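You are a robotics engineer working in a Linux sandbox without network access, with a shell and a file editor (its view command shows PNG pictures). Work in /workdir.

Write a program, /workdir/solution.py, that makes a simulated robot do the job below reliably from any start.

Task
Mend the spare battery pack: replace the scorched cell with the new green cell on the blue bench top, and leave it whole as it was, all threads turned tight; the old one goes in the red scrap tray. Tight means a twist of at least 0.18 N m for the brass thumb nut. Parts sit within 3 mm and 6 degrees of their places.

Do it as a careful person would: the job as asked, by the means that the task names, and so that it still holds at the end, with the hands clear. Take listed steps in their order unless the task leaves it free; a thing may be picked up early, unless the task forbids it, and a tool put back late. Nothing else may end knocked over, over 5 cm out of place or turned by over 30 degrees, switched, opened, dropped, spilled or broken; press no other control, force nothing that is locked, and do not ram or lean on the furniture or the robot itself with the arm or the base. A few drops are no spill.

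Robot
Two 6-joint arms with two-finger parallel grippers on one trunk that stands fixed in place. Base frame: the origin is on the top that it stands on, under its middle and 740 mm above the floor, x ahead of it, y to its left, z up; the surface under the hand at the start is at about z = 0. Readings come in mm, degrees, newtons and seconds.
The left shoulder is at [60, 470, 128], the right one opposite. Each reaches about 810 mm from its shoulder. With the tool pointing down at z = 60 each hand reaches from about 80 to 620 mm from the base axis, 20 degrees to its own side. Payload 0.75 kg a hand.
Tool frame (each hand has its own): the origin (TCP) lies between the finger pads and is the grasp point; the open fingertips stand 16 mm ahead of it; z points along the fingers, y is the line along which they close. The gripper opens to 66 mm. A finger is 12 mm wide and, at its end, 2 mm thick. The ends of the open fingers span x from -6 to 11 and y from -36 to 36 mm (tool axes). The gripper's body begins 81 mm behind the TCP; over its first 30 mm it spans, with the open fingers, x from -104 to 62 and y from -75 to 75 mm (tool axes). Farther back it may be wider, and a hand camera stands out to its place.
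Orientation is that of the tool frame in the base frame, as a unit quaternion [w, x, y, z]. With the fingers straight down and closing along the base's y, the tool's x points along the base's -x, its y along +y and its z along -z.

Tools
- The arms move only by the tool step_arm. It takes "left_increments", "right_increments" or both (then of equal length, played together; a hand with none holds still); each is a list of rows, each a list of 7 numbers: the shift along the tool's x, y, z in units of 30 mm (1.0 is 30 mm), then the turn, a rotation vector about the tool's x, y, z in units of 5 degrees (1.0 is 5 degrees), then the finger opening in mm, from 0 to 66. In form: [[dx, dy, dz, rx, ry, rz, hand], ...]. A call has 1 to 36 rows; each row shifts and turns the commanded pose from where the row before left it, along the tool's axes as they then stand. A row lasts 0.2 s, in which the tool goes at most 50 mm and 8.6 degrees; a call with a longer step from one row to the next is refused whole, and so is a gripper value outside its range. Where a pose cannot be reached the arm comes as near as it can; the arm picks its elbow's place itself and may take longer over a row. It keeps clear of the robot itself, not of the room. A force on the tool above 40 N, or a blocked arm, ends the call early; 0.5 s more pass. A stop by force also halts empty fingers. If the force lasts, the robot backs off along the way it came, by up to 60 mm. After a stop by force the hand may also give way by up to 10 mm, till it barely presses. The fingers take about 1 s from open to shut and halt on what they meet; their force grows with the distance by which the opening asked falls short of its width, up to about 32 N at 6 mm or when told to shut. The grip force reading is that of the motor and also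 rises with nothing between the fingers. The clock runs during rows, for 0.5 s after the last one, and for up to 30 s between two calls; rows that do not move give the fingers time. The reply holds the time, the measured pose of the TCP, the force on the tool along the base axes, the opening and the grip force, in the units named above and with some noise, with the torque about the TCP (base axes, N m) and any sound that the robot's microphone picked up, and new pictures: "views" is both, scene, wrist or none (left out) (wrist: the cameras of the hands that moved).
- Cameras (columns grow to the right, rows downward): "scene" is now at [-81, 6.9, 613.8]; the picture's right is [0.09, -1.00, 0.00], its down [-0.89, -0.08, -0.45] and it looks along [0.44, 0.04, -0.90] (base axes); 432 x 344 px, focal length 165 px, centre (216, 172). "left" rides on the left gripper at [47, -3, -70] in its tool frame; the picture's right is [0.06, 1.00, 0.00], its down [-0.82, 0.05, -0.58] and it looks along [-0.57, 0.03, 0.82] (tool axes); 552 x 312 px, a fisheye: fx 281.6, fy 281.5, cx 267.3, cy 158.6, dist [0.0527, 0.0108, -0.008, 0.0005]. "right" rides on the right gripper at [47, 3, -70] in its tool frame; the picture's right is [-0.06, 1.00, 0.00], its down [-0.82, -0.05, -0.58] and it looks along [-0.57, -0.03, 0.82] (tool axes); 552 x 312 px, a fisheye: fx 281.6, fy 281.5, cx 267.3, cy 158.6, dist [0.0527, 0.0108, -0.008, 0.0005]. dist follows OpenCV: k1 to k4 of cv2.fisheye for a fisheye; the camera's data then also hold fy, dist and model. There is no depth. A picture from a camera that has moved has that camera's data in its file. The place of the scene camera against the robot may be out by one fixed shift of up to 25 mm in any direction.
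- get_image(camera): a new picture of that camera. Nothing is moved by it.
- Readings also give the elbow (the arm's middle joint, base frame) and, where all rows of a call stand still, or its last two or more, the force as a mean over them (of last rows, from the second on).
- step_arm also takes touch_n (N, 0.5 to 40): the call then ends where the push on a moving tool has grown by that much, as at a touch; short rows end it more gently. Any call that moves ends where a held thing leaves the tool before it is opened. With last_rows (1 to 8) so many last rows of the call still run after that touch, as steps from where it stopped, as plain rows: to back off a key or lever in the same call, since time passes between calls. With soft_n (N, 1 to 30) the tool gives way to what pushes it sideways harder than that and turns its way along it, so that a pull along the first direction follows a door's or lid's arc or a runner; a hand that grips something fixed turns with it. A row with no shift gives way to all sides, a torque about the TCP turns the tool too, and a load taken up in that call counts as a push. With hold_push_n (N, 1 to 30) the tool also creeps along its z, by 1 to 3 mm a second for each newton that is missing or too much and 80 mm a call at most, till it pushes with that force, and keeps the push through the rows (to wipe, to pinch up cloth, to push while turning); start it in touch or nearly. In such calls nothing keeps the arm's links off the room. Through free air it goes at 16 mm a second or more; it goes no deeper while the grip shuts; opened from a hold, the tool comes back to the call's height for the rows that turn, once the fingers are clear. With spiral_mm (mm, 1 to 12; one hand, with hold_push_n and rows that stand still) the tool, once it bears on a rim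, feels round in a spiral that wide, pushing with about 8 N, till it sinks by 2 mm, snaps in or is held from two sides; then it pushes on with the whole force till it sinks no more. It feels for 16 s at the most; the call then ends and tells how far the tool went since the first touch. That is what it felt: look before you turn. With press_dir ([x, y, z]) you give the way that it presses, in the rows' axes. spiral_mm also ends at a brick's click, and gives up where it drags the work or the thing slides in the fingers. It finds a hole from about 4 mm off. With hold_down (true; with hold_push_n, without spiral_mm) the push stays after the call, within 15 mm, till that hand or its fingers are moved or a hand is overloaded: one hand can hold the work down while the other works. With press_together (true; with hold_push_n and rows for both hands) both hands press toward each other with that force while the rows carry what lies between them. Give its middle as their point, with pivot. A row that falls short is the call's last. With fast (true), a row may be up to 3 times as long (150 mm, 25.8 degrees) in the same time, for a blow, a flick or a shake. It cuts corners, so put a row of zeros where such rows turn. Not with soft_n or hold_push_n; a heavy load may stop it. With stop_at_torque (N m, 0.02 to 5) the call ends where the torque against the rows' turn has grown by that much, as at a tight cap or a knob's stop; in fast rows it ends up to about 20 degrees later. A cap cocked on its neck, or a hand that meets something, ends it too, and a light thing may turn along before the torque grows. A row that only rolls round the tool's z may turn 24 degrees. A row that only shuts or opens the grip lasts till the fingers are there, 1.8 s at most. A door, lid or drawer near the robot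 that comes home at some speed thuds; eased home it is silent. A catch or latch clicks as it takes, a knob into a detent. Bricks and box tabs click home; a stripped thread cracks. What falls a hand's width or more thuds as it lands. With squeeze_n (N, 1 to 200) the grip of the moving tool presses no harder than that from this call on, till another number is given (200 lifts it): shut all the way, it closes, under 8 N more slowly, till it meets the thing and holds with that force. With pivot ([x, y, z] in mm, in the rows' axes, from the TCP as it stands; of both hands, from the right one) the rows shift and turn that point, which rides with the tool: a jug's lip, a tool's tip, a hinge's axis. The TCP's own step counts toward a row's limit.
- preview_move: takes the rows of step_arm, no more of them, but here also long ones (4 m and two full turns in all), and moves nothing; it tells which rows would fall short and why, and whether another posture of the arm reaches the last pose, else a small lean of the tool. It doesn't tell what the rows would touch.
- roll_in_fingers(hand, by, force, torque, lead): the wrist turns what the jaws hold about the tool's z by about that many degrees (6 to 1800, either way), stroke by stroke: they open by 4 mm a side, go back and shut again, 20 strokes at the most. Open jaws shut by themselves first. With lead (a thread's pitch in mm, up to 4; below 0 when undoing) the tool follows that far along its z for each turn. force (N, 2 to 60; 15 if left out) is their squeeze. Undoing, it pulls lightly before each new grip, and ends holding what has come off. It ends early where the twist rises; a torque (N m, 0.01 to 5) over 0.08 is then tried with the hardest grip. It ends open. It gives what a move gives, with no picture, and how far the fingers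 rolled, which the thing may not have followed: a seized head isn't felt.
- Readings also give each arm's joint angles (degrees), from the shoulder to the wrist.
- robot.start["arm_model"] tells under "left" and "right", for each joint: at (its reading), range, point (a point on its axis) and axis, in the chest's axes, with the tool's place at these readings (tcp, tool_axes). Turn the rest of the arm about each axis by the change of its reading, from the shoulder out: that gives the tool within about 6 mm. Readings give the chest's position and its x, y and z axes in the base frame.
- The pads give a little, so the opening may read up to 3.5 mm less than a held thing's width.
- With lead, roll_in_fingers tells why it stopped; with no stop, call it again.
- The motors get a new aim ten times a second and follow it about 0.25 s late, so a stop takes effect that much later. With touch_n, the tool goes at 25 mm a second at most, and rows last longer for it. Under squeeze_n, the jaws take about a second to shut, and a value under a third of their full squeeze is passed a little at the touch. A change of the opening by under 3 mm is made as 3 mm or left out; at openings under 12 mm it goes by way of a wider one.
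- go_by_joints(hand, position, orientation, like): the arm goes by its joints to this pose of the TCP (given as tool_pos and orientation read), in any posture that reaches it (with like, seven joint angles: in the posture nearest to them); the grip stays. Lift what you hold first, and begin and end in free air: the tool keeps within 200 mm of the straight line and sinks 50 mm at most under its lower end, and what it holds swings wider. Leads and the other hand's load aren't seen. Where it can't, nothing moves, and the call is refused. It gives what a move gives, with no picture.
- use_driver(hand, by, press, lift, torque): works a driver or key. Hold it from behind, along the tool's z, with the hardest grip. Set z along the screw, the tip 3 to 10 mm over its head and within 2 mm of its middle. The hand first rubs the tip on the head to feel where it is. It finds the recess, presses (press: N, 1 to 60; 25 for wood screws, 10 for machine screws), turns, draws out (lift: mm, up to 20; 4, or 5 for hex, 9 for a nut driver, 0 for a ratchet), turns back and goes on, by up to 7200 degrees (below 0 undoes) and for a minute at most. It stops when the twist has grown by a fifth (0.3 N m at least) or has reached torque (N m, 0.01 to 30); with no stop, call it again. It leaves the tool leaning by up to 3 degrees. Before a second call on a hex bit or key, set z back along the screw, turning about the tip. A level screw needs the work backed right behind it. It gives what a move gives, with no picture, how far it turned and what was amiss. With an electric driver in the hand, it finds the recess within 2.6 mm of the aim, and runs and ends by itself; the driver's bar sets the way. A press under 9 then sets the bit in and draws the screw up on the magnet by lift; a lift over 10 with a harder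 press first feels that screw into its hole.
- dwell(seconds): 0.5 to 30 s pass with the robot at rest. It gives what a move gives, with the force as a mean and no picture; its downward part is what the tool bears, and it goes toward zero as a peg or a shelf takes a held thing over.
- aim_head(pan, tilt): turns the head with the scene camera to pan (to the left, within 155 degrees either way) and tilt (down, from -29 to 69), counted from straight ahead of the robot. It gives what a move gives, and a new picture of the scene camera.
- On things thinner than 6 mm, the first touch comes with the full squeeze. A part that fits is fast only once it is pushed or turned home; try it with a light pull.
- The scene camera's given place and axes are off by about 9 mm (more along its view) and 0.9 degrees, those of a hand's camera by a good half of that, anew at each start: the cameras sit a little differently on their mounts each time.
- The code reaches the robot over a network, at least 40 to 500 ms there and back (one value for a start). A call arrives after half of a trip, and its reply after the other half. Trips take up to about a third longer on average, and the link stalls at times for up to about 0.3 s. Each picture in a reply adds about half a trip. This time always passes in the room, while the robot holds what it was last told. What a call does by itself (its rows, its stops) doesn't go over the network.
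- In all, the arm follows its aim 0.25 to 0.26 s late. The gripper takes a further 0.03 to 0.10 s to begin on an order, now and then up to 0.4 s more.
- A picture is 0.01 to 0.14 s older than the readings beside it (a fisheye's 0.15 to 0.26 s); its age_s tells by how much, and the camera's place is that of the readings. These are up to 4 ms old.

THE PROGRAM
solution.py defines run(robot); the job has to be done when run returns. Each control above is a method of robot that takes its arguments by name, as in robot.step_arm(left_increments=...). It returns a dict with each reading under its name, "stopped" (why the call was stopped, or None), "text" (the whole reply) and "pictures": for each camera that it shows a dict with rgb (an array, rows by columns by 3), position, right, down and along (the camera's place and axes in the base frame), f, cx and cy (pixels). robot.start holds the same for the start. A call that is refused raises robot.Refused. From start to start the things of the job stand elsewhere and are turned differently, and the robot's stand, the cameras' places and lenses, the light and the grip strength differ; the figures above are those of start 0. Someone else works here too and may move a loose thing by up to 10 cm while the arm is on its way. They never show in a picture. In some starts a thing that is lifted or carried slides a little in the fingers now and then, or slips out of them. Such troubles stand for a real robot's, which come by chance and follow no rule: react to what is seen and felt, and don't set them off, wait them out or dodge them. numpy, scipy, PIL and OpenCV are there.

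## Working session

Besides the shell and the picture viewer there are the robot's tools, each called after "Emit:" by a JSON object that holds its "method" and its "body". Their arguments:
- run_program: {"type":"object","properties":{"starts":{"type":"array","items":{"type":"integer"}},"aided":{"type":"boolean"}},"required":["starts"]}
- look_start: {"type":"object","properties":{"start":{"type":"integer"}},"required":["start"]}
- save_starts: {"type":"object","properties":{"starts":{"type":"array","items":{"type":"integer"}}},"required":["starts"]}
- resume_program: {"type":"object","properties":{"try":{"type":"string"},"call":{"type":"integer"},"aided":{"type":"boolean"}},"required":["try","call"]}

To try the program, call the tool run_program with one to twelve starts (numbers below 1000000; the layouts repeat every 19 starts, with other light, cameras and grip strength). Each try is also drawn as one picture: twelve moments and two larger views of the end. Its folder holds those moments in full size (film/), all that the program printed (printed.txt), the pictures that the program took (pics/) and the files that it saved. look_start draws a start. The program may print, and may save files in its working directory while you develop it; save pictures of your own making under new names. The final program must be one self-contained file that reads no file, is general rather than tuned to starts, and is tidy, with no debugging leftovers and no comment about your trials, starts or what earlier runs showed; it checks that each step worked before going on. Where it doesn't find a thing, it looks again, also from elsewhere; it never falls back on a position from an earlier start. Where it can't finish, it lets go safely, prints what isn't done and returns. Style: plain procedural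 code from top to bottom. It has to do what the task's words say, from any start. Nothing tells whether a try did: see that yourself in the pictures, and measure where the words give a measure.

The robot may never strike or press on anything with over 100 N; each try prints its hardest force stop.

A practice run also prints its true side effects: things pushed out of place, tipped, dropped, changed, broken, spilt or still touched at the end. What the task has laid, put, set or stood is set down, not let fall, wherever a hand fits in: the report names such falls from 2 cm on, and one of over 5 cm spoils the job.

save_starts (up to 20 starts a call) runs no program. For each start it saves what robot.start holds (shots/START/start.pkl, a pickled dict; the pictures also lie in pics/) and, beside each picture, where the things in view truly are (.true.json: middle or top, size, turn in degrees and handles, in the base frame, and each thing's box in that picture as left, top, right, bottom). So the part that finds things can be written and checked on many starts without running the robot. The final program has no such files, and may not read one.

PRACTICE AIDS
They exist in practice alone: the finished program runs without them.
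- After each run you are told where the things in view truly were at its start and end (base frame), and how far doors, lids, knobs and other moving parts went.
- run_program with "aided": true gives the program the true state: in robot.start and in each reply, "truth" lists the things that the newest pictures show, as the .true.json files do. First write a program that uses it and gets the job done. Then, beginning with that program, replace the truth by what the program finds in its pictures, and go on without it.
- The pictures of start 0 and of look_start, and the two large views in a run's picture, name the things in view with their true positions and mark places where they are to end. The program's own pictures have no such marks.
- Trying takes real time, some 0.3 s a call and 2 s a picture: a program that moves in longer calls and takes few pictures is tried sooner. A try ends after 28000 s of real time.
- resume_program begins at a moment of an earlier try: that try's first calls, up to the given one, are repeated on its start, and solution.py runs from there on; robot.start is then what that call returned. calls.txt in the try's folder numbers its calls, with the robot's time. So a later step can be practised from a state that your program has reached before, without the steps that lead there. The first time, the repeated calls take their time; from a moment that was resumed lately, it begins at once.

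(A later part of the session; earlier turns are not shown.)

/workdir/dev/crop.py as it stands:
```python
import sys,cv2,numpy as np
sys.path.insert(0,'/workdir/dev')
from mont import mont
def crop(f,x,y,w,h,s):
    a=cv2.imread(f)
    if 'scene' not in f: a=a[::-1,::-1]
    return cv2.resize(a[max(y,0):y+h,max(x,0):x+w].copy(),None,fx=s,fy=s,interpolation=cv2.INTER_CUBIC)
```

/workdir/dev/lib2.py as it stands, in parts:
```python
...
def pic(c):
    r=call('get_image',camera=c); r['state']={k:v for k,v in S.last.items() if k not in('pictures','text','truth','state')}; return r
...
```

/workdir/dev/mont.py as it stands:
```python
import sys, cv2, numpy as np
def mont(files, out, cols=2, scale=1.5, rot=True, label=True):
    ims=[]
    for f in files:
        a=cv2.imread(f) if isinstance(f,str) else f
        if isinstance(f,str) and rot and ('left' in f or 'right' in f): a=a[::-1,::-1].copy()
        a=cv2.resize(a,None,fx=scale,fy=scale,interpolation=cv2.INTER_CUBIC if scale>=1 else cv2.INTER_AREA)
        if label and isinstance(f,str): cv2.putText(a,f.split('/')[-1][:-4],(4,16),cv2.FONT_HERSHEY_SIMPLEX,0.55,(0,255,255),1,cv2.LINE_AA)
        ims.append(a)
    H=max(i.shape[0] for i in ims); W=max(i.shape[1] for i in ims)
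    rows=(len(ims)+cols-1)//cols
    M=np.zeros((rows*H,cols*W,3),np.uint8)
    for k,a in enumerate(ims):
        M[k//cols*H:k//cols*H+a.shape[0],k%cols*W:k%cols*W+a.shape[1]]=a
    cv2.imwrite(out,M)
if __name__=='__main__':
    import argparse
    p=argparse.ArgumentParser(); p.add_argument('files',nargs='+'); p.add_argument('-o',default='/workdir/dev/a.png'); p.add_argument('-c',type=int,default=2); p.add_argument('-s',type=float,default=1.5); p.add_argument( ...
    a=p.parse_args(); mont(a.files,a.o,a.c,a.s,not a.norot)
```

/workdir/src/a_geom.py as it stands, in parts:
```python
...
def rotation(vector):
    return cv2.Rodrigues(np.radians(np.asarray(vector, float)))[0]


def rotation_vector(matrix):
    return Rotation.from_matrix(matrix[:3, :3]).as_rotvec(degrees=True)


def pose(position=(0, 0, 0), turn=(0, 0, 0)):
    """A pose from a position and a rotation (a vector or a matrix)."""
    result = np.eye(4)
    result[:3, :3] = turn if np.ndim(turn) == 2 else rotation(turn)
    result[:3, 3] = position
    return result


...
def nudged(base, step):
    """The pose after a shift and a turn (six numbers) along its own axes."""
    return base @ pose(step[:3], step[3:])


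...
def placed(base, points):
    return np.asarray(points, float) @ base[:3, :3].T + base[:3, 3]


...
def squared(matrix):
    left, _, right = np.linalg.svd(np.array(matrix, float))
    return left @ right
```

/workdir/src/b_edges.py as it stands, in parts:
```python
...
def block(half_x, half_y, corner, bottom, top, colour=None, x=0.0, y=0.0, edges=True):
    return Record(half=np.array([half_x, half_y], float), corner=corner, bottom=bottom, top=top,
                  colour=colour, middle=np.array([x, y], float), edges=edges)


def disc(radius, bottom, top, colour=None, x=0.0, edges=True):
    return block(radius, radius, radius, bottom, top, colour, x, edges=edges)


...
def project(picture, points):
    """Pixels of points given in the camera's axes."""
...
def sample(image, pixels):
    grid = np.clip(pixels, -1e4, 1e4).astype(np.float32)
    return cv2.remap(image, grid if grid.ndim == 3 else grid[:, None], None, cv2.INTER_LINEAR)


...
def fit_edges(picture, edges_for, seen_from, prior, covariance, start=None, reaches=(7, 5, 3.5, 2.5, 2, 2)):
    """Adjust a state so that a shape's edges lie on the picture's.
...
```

View /workdir/dev/a.png

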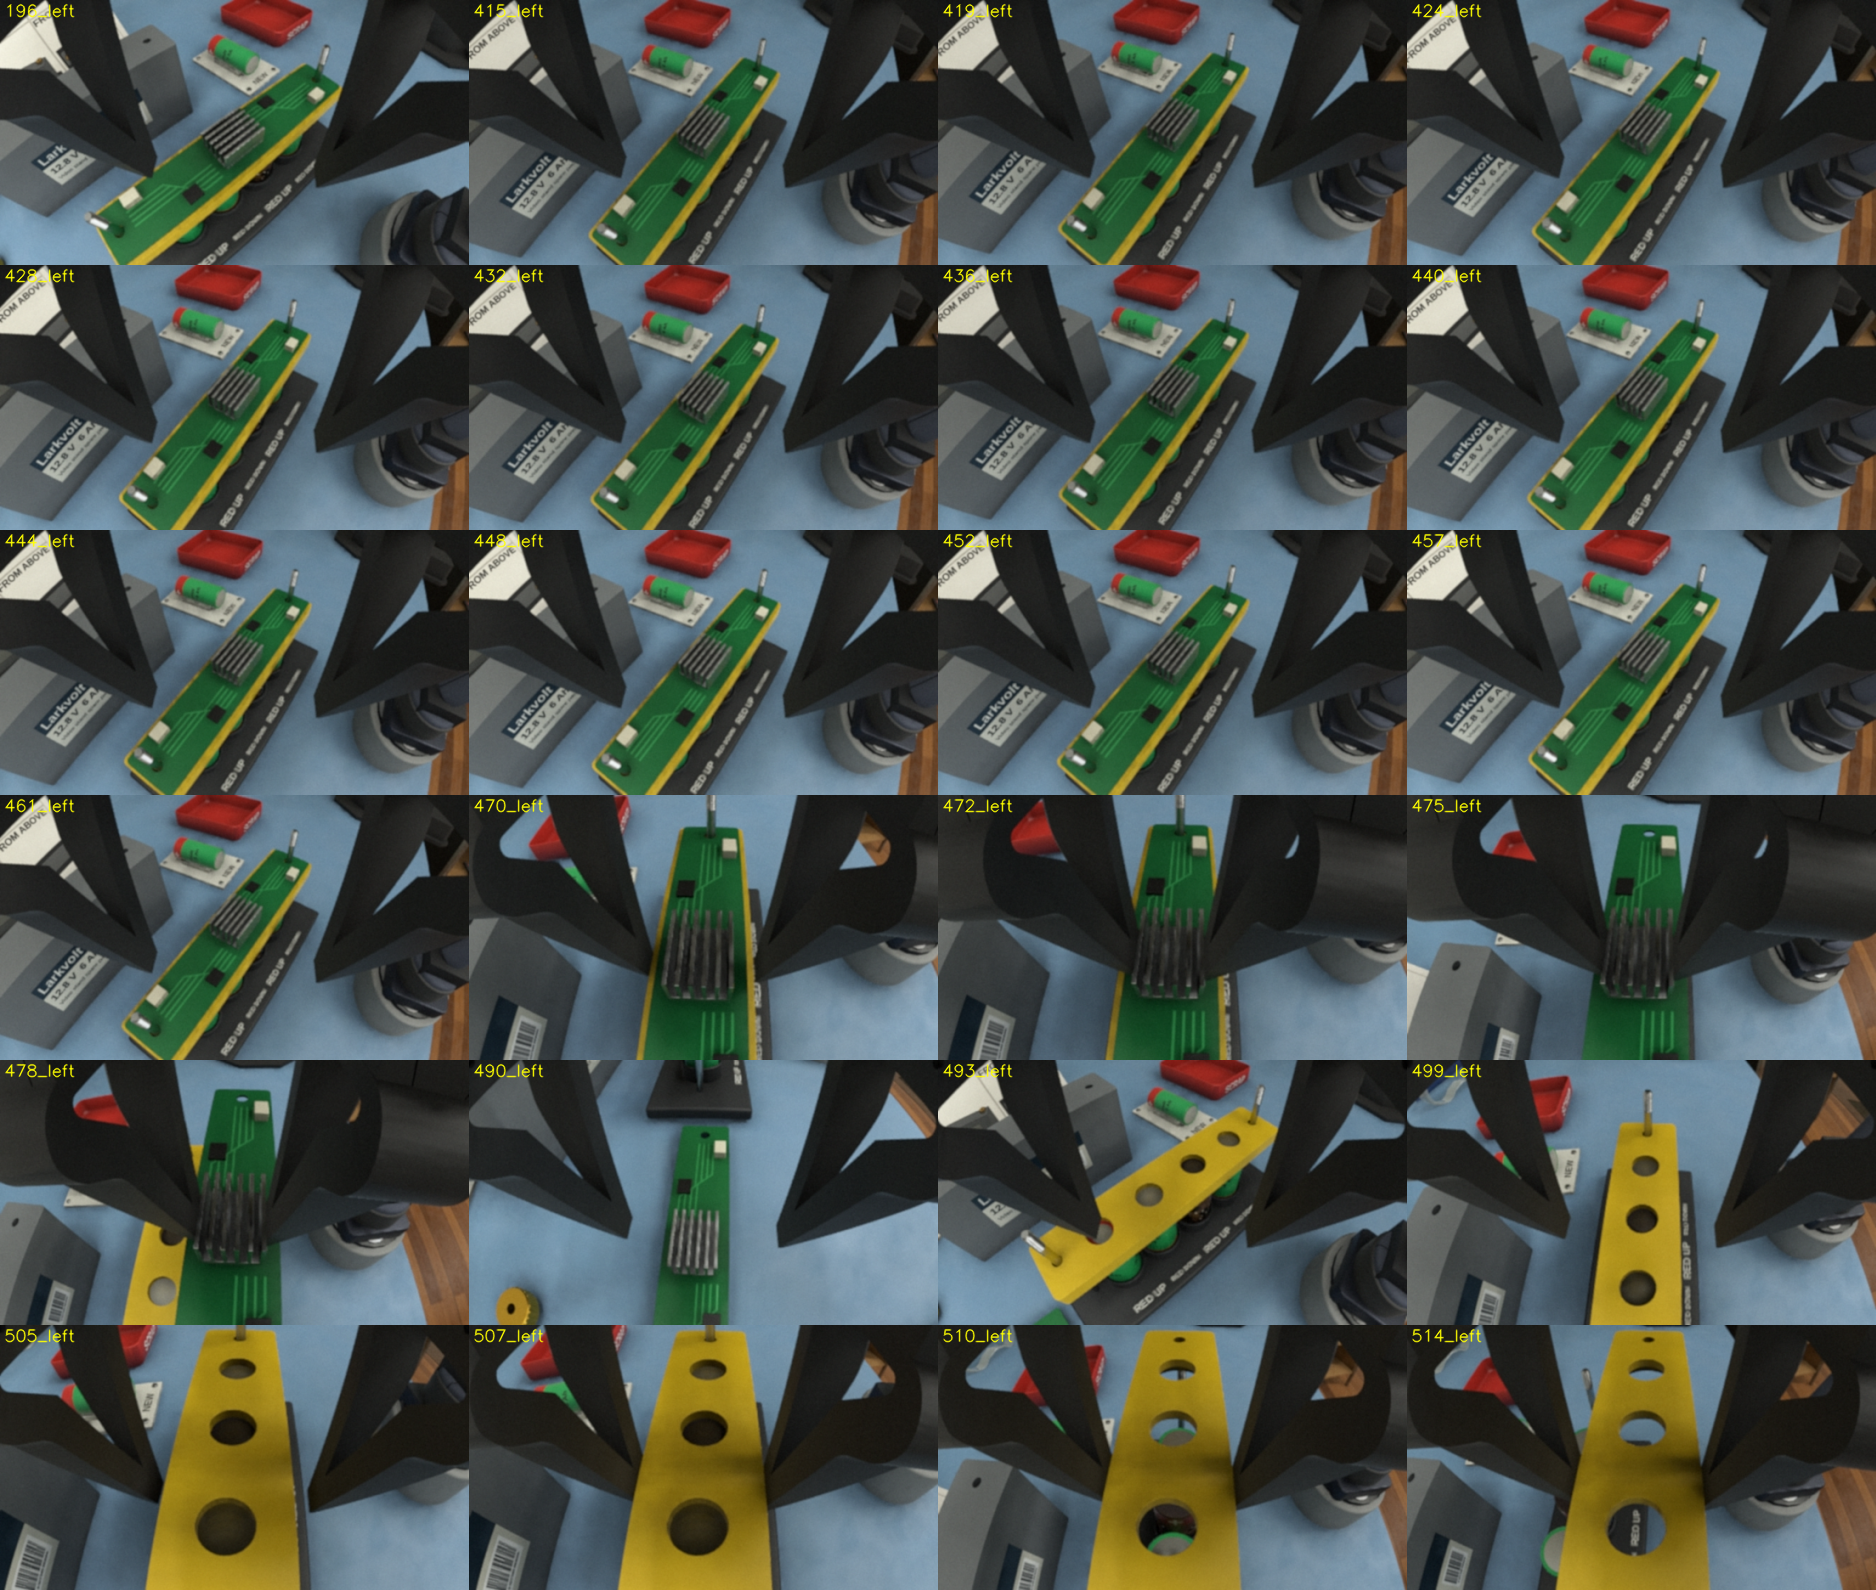

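```bash
cd /workdir; python3 dev/mont.py runs/010_start0/pics/{525,528,530,532}_left.png runs/009_start0/pics/{065,080,082,086,098,118,132,134,143,150,156,158}_left.png runs/009_start0/pics/{161,164,168,171}_right.png -c 4 -s 0.85
```

```text
(no output)
```

View /workdir/dev/a.png

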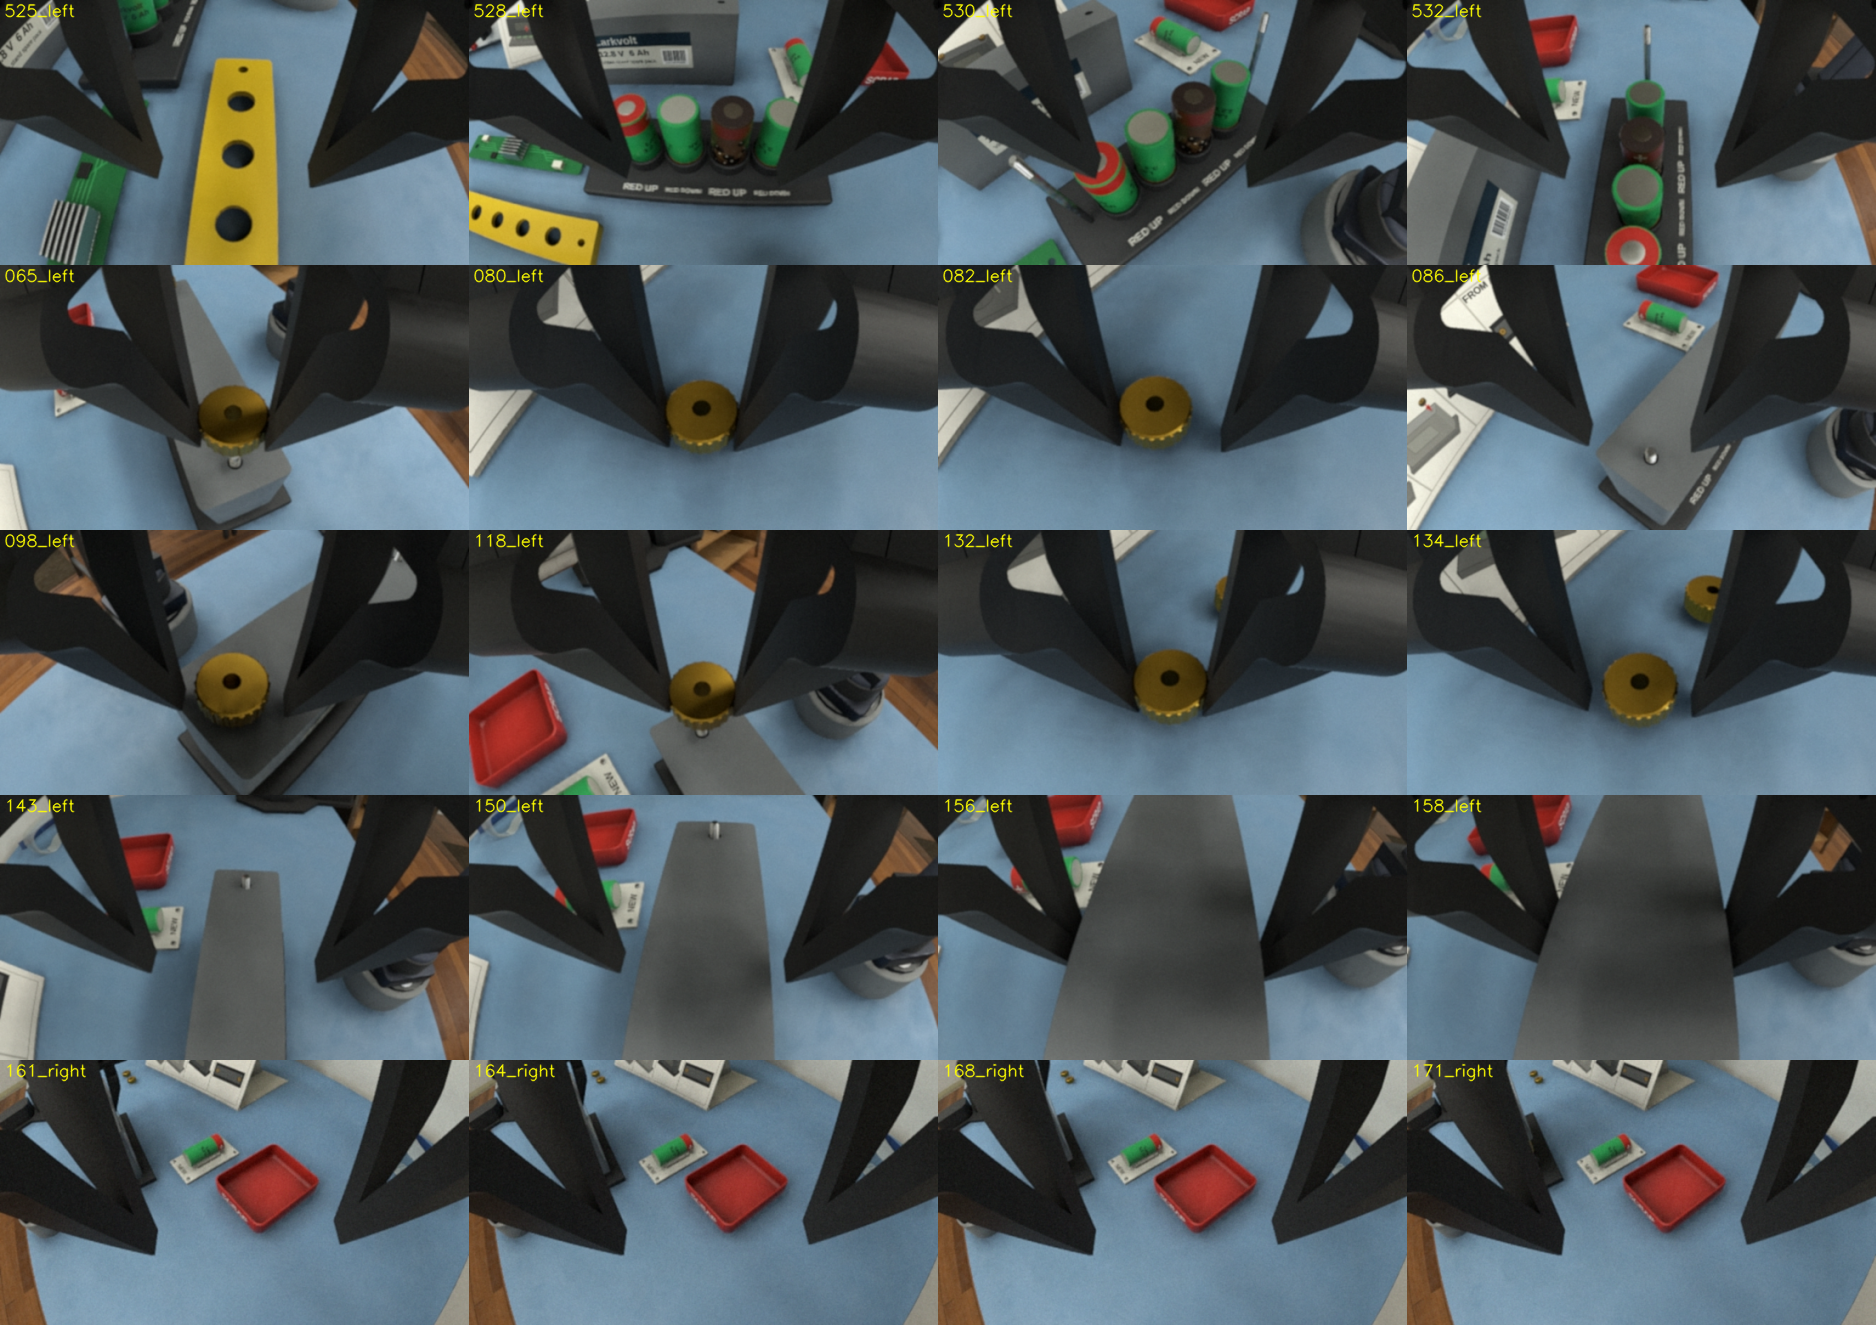

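```bash
cd /workdir; cat runs/005_start0/pics/015_left.json; echo; cat > dev/t9.py <<'E'
import sys; sys.path.insert(0,'/workdir/dev')
from crop import *
ims=[crop('runs/010_start0/pics/528_left.png',120,90,330,170,3),crop('runs/010_start0/pics/530_left.png',80,10,330,300,3)[:900],crop('runs/005_start0/pics/035_left.png',110,0,330,312,3),crop('runs/005_start0/pics/052_left.png',110,0,330,312,3)]
mont(ims,'dev/a.png',2,1)
E
python3 dev/t9.py
```

```text
{"position": [208.5, 109.3, 263.9], "right": [0.5288, -0.8313, 0.1713], "down": [-0.7863, -0.4039, 0.4675], "along": [-0.3195, -0.3818, -0.8673], "f": 281.6, "cx": 267.3, "cy": 158.6, "fy": 281.5, "dist": [0.0527, 0.0108, -0.008, 0.0005], "model": "fisheye", "age_s": 0.245}
```

View /workdir/dev/a.png

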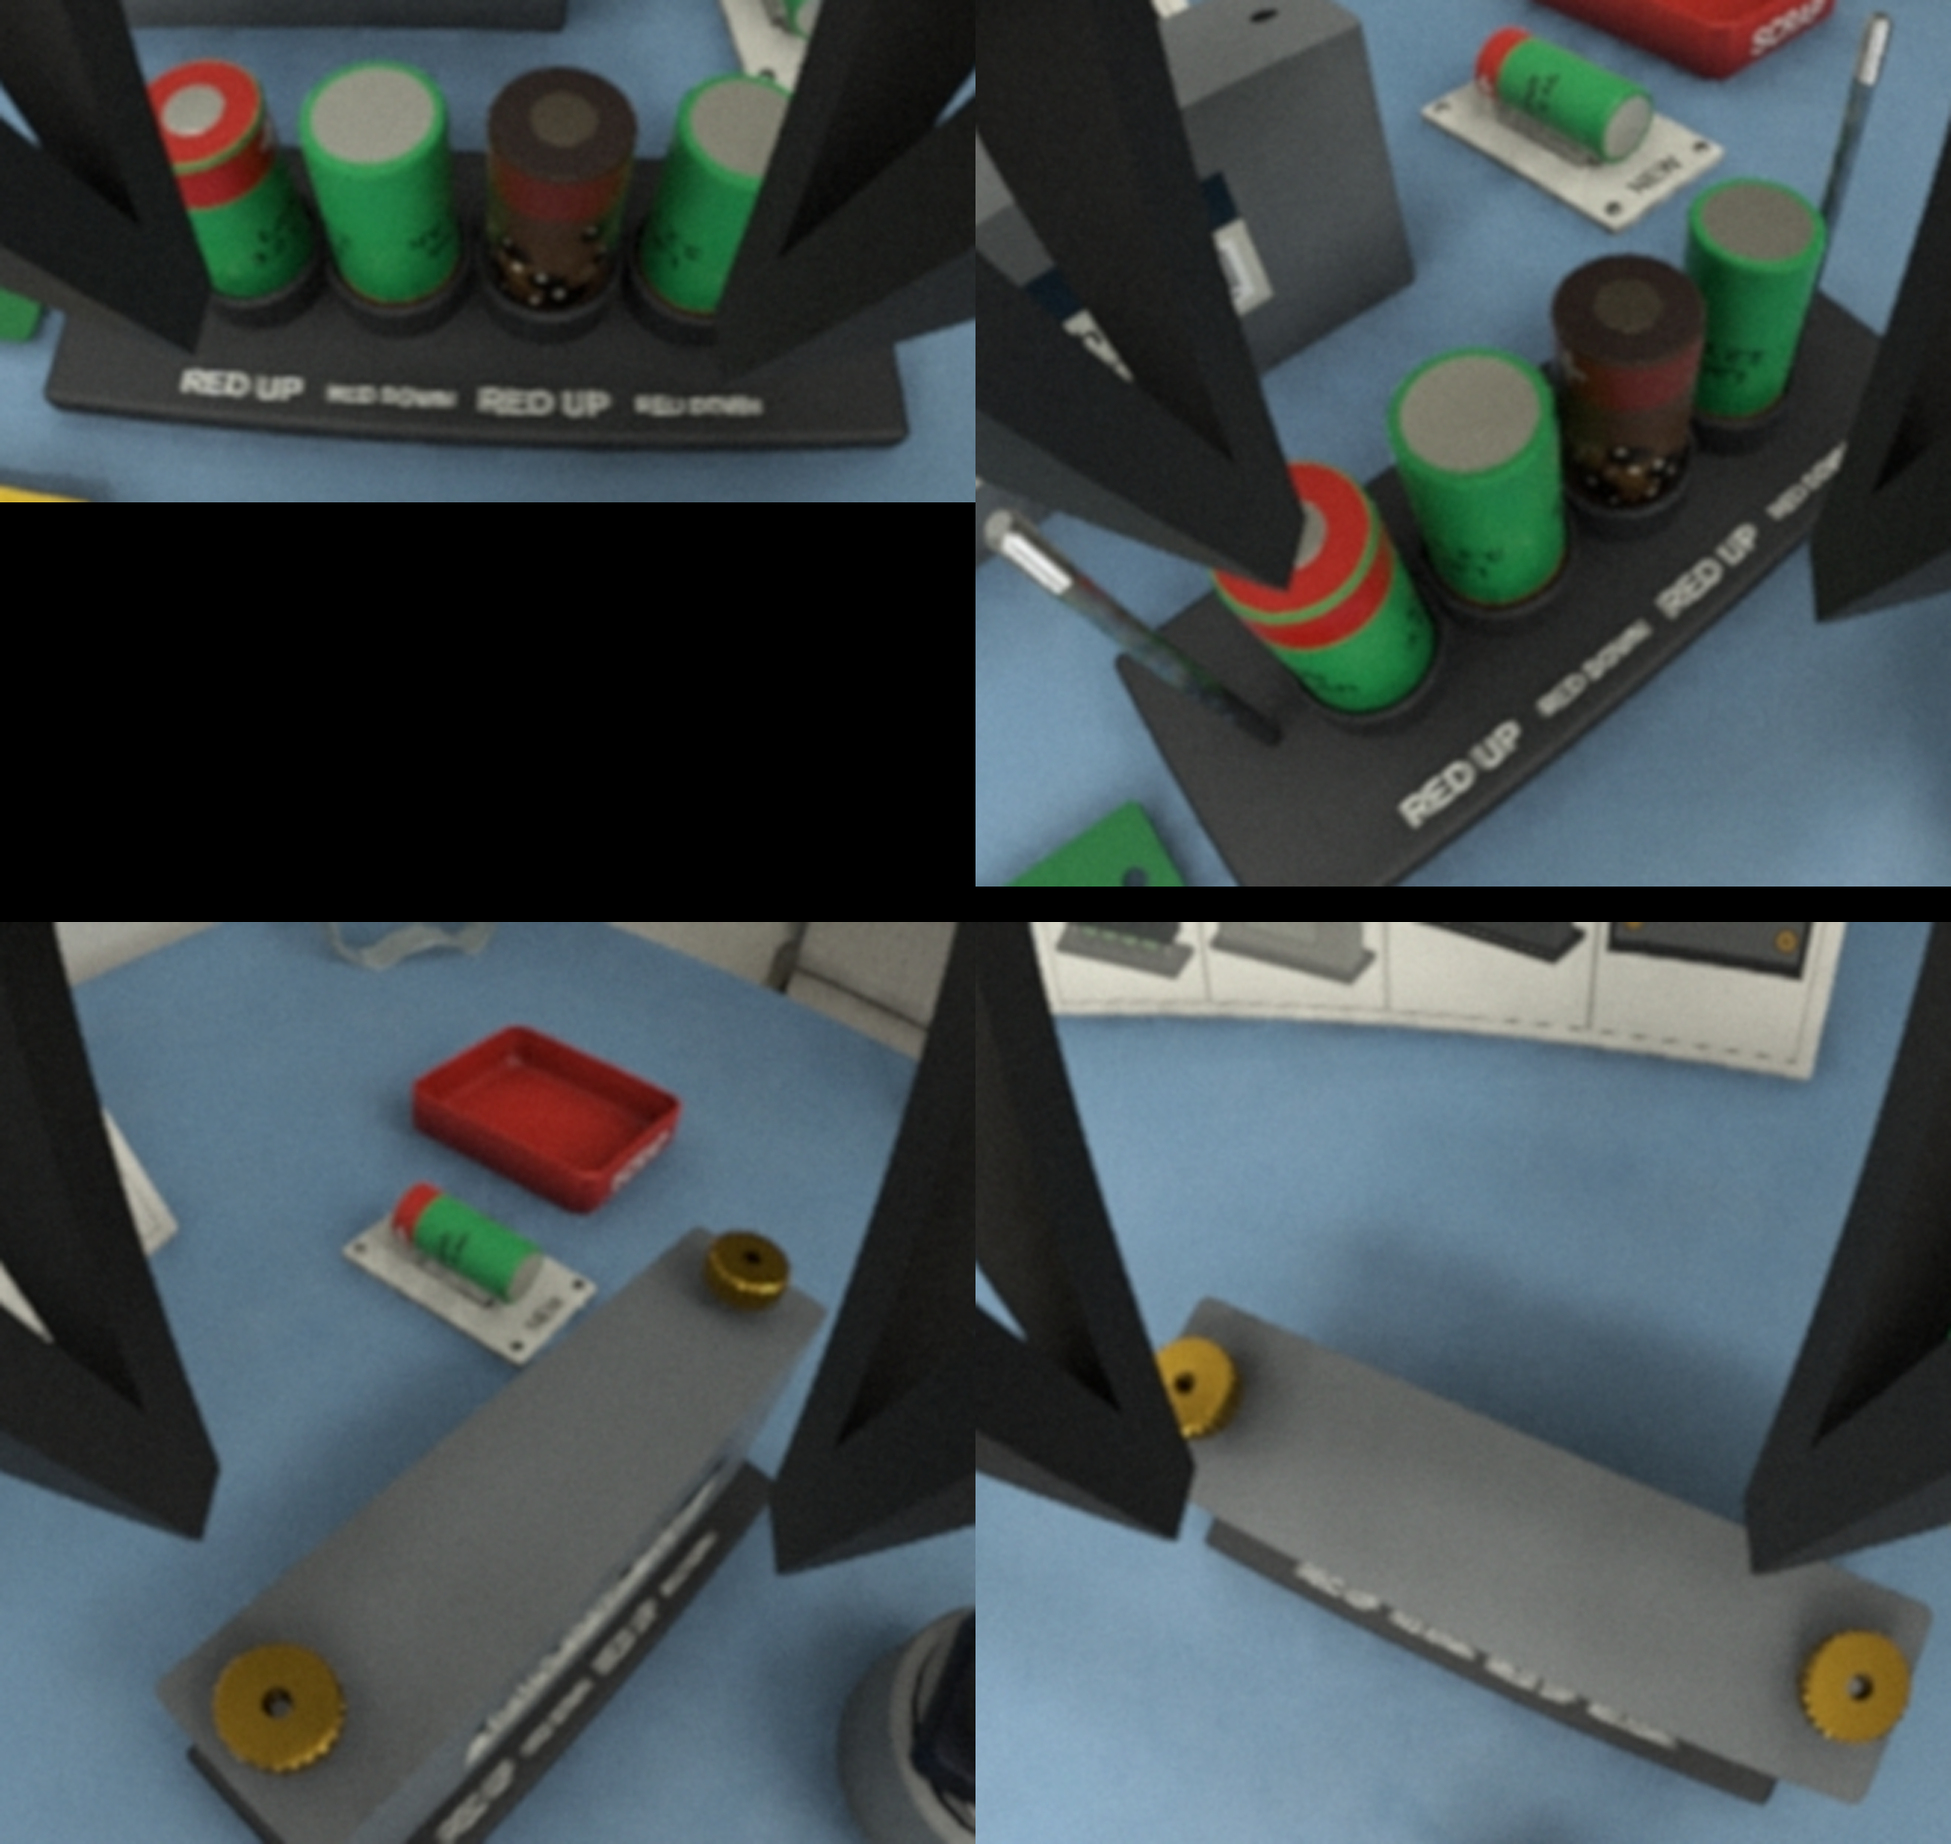

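```bash
cd /workdir; cat > src/c_parts.py <<'E'

# ------------------------------------------------------------------ the things of the job
# Each shape has its origin under its middle and its x along its length.

STUD_X, STUD_TOP = 92.0, 126.0
SLOT_X = (-60.0, -20.0, 20.0, 60.0)
SEAT = {"cell": 14.0, "spacer": 76.0, "board": 84.5, "hood": 14.0, "nut": 116.0}

NUT = [disc(13, 0, 16, "yellow"), disc(3.3, 16, 16)]
HOOD = [block(110.5, 27.5, 4, 0, 102, "grey"), *(disc(4, 102, 102, x=x) for x in (-STUD_X, STUD_X))]
BOARD = [block(103, 19, 3, 4.5, 7.5, "green"), block(17, 12, 0.5, 7.5, 22.5),
         *(disc(4, 7.5, 7.5, x=x) for x in (-STUD_X, STUD_X))]
SPACER = [block(105, 22, 3, 4, 13, "yellow"), *(disc(10, 13, 13, x=x) for x in SLOT_X),
          *(disc(4, 13, 13, x=x) for x in (-STUD_X, STUD_X))]
CELL = [disc(16, 0, 69, "green")]
PLATE = [block(120, 46, 3, 0, 14, "dark")]
STUDS = [disc(3, 14, STUD_TOP, x=x) for x in (-STUD_X, STUD_X)]
TRAY = [block(65, 55, 10, 0, 32, "red")]
E
cat > src/d_arm.py <<'E'

# ------------------------------------------------------------------ the arms
# An arm's errors are twelve numbers: six for the joints' readings and six for the camera's mount.

JOINTS = [0, 1, 3, 4, 5, 6]
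JOINT_DOUBT = (1.0, 1.0, 1.0, 2.5, 2.5, 4.0)
MOUNT_DOUBT = (4.0, 4.0, 6.0, 0.35, 0.35, 0.35)


def new_arm(robot, name):
    start = robot.start
    model, lens = start["arm_model"][name], start["pictures"][name]
    chest = np.array(start["chest position"])
    axes = np.array(model["axis"])[JOINTS]
    arm = Record(robot=robot, name=name, axes=axes / norm(axes, axis=1, keepdims=True),
                 points=np.array(model["point"])[JOINTS] + chest,
                 home=np.array(model["at"])[JOINTS], limits=np.array(model["range"])[JOINTS],
                 home_tool=pose(model["tcp"] + chest, squared(model["tool_axes"]).T),
                 errors=np.zeros(12), doubt=np.diag(np.r_[JOINT_DOUBT, MOUNT_DOUBT, np.ones(6)] ** 2),
                 subject=None, opening=66.0, load=None, lag=np.zeros(6))
    take_readings(arm, start)
    arm.aim, arm.last_view = arm.joints, arm.joints
    camera = pose(lens["position"], squared([lens["right"], lens["down"], lens["along"]]).T)
    arm.mount = inv(forward(arm, arm.joints)) @ camera
    return arm


def chain(arm, joints):
    """The tool's pose, and how it shifts and turns for a degree of each joint."""
    moved, axes, points = np.eye(4), [], []
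    for axis, point, angle in zip(arm.axes, arm.points, joints - arm.home):
        axes.append(moved[:3, :3] @ axis)
        points.append(placed(moved, point))
        turn = rotation(axis * angle)
        moved = moved @ pose(point - turn @ point, turn)
    tool = moved @ arm.home_tool
    return tool, np.c_[np.radians(np.cross(axes, tool[:3, 3] - points)), axes].T


def forward(arm, joints):
    return chain(arm, joints)[0]


def gap(base, other):
    """The shift and turn from one pose to another, along the base frame's axes."""
    return np.r_[other[:3, 3] - base[:3, 3], rotation_vector(other[:3, :3] @ base[:3, :3].T)]


def take_readings(arm, reply):
    """Blend the rounded joint angles with the tool's pose into finer angles."""
    w, x, y, z = reply[arm.name + "_orientation"]
    read = pose(reply[arm.name + "_tool_pos"], Rotation.from_quat([x, y, z, w]).as_matrix())
    joints = np.array(reply[arm.name + "_joint angles"])[JOINTS]
    tool, slopes = chain(arm, joints)
    weights = 1 / np.repeat([0.08, 0.05, 0.035], [3, 3, 6])
    arm.joints = joints + np.linalg.lstsq(np.vstack([slopes, np.eye(6)]) * weights[:, None],
                                          np.r_[gap(tool, read), np.zeros(6)] * weights, rcond=None)[0]
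    arm.width = reply[arm.name + "_gripper_width"]
    arm.twist = np.dot(reply[arm.name + "_torque"], tool[:3, 2])
    arm.stopped = reply.get("stopped")


def tool_now(arm):
    return forward(arm, arm.joints + arm.errors[:6])


def mount_of(arm, errors=None):
    return nudged(arm.mount, (arm.errors if errors is None else errors)[6:12])


def camera_of(arm, picture, errors=None):
    errors = arm.errors if errors is None else errors
    return forward(arm, picture.joints + errors[:6]) @ mount_of(arm, errors)
E
cat > src/e_vision.py <<'E'

# ------------------------------------------------------------------ pictures

def colour_maps(rgb):
    """For each colour a map that is 1 where the picture has it, balanced on the blue bench top."""
    red, green, blue = np.log(rgb + 6).transpose(2, 0, 1)
    warm, cool, light = red - green, blue - green, green - np.log(125)
    bench = (cool - warm > 0.2) & (abs(warm + 0.22) < 0.22) & (cool < 0.4) & (light > -0.7)
    if bench.mean() > 0.04:
        warm = warm - np.median(warm[bench]) - 0.22
        cool = cool - np.median(cool[bench]) + 0.13
        light = light - np.median(green[bench]) + np.log(125)
    plain = (abs(warm) < 0.2) & (abs(cool) < 0.22) & (cool - warm < 0.23)
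    return {"blue": (cool - warm > 0.23) & (cool > 0.02) & (warm > -0.5) & (light > -0.9),
            "yellow": (cool < -0.75) & (warm > -0.15) & (warm < 0.6),
            "green": (warm < -0.5) & (cool < -0.1),
            "red": (warm > 0.7) & (cool > -0.5),
            "grey": plain & (light > -0.95) & (light < 0.25),
            "dark": (abs(warm) < 0.3) & (abs(cool) < 0.3) & (light < -0.55)}


def finger_lines(width, side):
    """A finger's outline as its camera sees it: root, two corners of the tip, knuckle, housing."""
    corners = np.array([(-40.0, 2.0, -108.0), (-0.3, 0.0, 15.3), (8.7, 0.0, 16.0), (22.0, 17.7, -38.9),
                        (22.0, 150.0, -38.9)])
    return (corners + (0, width / 2, 0)) * (1, side, 1)


def finger_edges(width):
    points, directions = [], []
    for side in (-1, 1):
        root, far, near, knuckle, _ = finger_lines(width, side)
        for start, end, length in ((far, root, 35), (far, near, 8), (near, knuckle, 45)):
            direction = (end - start) / norm(end - start)
            steps = np.arange(1.0, length, length / 14)
            points.append(start + steps[:, None] * direction)
            directions.append(np.tile(direction, (len(steps), 1)))
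    points = np.vstack(points)
    return points, np.vstack(directions), np.zeros(len(points), int)


def mask_fingers(arm, picture):
    """Mark the part of the picture that the fingers leave clear."""
    covered = np.zeros(picture.rgb.shape[:2], np.uint8)
    for side in (-1, 1):
        corners = finger_lines(picture.width, side)
        line = np.vstack([np.linspace(a, b, 20) for a, b in zip(corners, corners[1:])])
        pixels = project(picture, placed(inv(mount_of(arm)), line))
        beyond = [(side * 2000, pixels[-1, 1]), (side * 2000, 2000), (pixels[0, 0], 2000)]
        cv2.fillPoly(covered, [np.vstack([pixels, beyond]).astype(np.int32)], 1)
    picture.clear = 1 - cv2.dilate(covered, np.ones((7, 7), np.uint8)).astype(np.float32)
    picture.clear[[0, 1, -2, -1]] = picture.clear[:, [0, 1, -2, -1]] = 0


def new_picture(arm, lens):
    rgb = cv2.GaussianBlur(np.asarray(lens["rgb"], np.float32), (0, 0), 0.7)
    picture = Record(lens=lens, rgb=rgb, colours=colour_maps(rgb), joints=arm.joints, width=arm.width)
    mask_fingers(arm, picture)
    return picture


def calibrate_mount(arm, pictures):
    """Find the camera's place on the hand from the dark fingers, which stand alike in all pictures."""
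    blend = Record(lens=pictures[0].lens, rgb=np.max([p.rgb for p in pictures], 0),
                   clear=np.ones_like(pictures[0].clear))
    edges = points, directions, _ = finger_edges(pictures[0].width)
    brightness = cv2.GaussianBlur(np.minimum(blend.rgb[..., 2], 110), (0, 0), 2)
    inside = placed(inv(arm.mount), points)
    inward = np.cross(inside, directions @ arm.mount[:3, :3])
    inward *= (np.sign((inward @ arm.mount[:3, :3].T)[:, 1] * points[:, 1]) / norm(inward, axis=1))[:, None]
    shifts = np.mgrid[-15:15.1:1.5, -15:15.1:1.5, -21:21.1:3].reshape(3, -1).T
    sides = [sample(brightness, project(blend, inside + step * inward - shifts[:, None])) for step in (-1, 1)]
    start = np.r_[shifts[abs(sides[0] - sides[1]).sum(1).argmax()], 0, 0, 0]
    fit = fit_edges(blend, lambda eye: edges, lambda state: inv(nudged(arm.mount, state)),
                    np.zeros(6), np.diag(MOUNT_DOUBT) ** 2, start)
    if fit.share > 0.5:
        arm.errors[6:], arm.doubt[6:12, 6:12] = fit.state, fit.covariance + np.diag([0.09] * 3 + [0] * 3)
        for picture in pictures:
            mask_fingers(arm, picture)
    return fit
E
cat > dev/core.py <<'E'
import pickle,glob,sys,time
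for f in ['_head']+sorted(p.split('/')[-1][:-3] for p in glob.glob('/workdir/src/[a-y]_*.py')): exec(compile(open(f'/workdir/src/{f}.py').read(),f,'exec'))
np.set_printoptions(suppress=True, precision=2, linewidth=200)
sys.path.insert(0,'/workdir/dev')
from mont import mont
def ovl(pic,pts,rel,s=2,img=None,col=(0,255,0)):
    if img is None: img=cv2.resize(np.ascontiguousarray(pic.lens['rgb'][...,::-1]),None,fx=s,fy=s,interpolation=cv2.INTER_CUBIC)
    X=placed(rel,pts)
    for u in (project(pic,X[X[:,2]>1])+.5)*s-.5: cv2.circle(img,tuple(int(v) for v in np.round(np.clip(u,-1e3,1e4)*16)),10,col,-1,cv2.LINE_AA,4)
    return img
def flipall(ims): return [np.ascontiguousarray(i[::-1,::-1]) for i in ims]
def dataset(run,h,start=None):
    L=pickle.load(open(f'/workdir/runs/{run}/log.pkl','rb')); st=L[0] if start is None else pickle.load(open(f'/workdir/shots/{start}/start.pkl','rb'))
    arm=new_arm(Record(start=st),h); P=[]
    for i,r in enumerate(L[1:]):
        if h in r.get('pictures',{}):
            take_readings(arm,r.get('state',r)); p=new_picture(arm,r['pictures'][h]); p.i=i+1; p.truth=r.get('truth'); P.append(p)
    return arm,P
E
cat > dev/t10.py <<'E'
exec(open('/workdir/dev/core.py').read())
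ims=[]
for run in ('005_start0','005_start4','005_start16'):
  for h in('left','right'):
    arm,P=dataset(run,h); Q=[p for p in P if p.width>65]
    for sub in (Q[1:5],Q[5:9],Q[:1]):
        arm.errors[:]=0
        t=time.time(); f=calibrate_mount(arm,sub); print(run,h,len(P),arm.mount[:3,:3]@f.state[:3],f.state[3:],round(f.share,2),np.sqrt(np.diag(f.covariance)),round(time.time()-t,2))
    p=P[len(ims)%4]; mask_fingers(arm,p)
    im=ovl(p,finger_edges(p.width)[0],inv(mount_of(arm)),1.5)
    c=cv2.resize(p.clear,im.shape[1::-1])<.5; im[c]=im[c]//2+(0,0,60); ims.append(im)
mont(flipall(ims),'dev/a.png',2,1)
E
python3 dev/t10.py
```

```text
005_start0 left 28 [-3.6  -3.23 -0.04] [-0.33 -0.08  0.02] 0.78 [0.57 0.26 0.17 0.2  0.31 0.07] 0.29
005_start0 left 28 [-3.61 -3.26 -0.04] [-0.33 -0.07 -0.  ] 0.75 [0.61 0.27 0.17 0.2  0.33 0.08] 0.22
005_start0 left 28 [-3.63 -3.31  0.01] [-0.31 -0.04 -0.01] 0.75 [0.6  0.25 0.17 0.2  0.33 0.08] 0.2
005_start0 right 11 [-9.45  1.35  8.17] [-0.34  0.06 -0.01] 0.63 [0.55 0.36 0.15 0.29 0.32 0.11] 0.18
005_start0 right 11 [-9.45  1.38  8.19] [-0.32  0.04  0.01] 0.61 [0.56 0.35 0.15 0.3  0.33 0.11] 0.15
005_start0 right 11 [-9.8   1.35  8.07] [-0.15  0.04 -0.03] 0.6 [0.56 0.39 0.15 0.3  0.33 0.12] 0.11
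005_start4 left 32 [-3.08 -1.5   0.28] [-0.44 -0.04 -0.  ] 0.72 [0.61 0.27 0.17 0.21 0.33 0.08] 0.16
005_start4 left 32 [-3.12 -1.58  0.33] [-0.44 -0.   -0.  ] 0.76 [0.57 0.27 0.17 0.21 0.31 0.08] 0.12
005_start4 left 32 [-3.19 -1.63  0.27] [-0.37  0.02  0.  ] 0.76 [0.58 0.27 0.17 0.21 0.32 0.08] 0.12
005_start4 right 8 [-2.57 -1.31  7.73] [-0.3  -0.02 -0.15] 0.74 [0.55 0.22 0.15 0.19 0.32 0.06] 0.12Traceback (most recent call last):
  File "/workdir/dev/t10.py", line 8, in <module>
    t=time.time(); f=calibrate_mount(arm,sub); print(run,h,len(P),arm.mount[:3,:3]@f.state[:3],f.state[3:],round(f.share,2),np.sqrt(np.diag(f.covariance)),round(time.time()-t,2))
                     ~~~~~~~~~~~~~~~^^^^^^^^^
  File "e_vision", line 64, in calibrate_mount
IndexError: list index out of range
```

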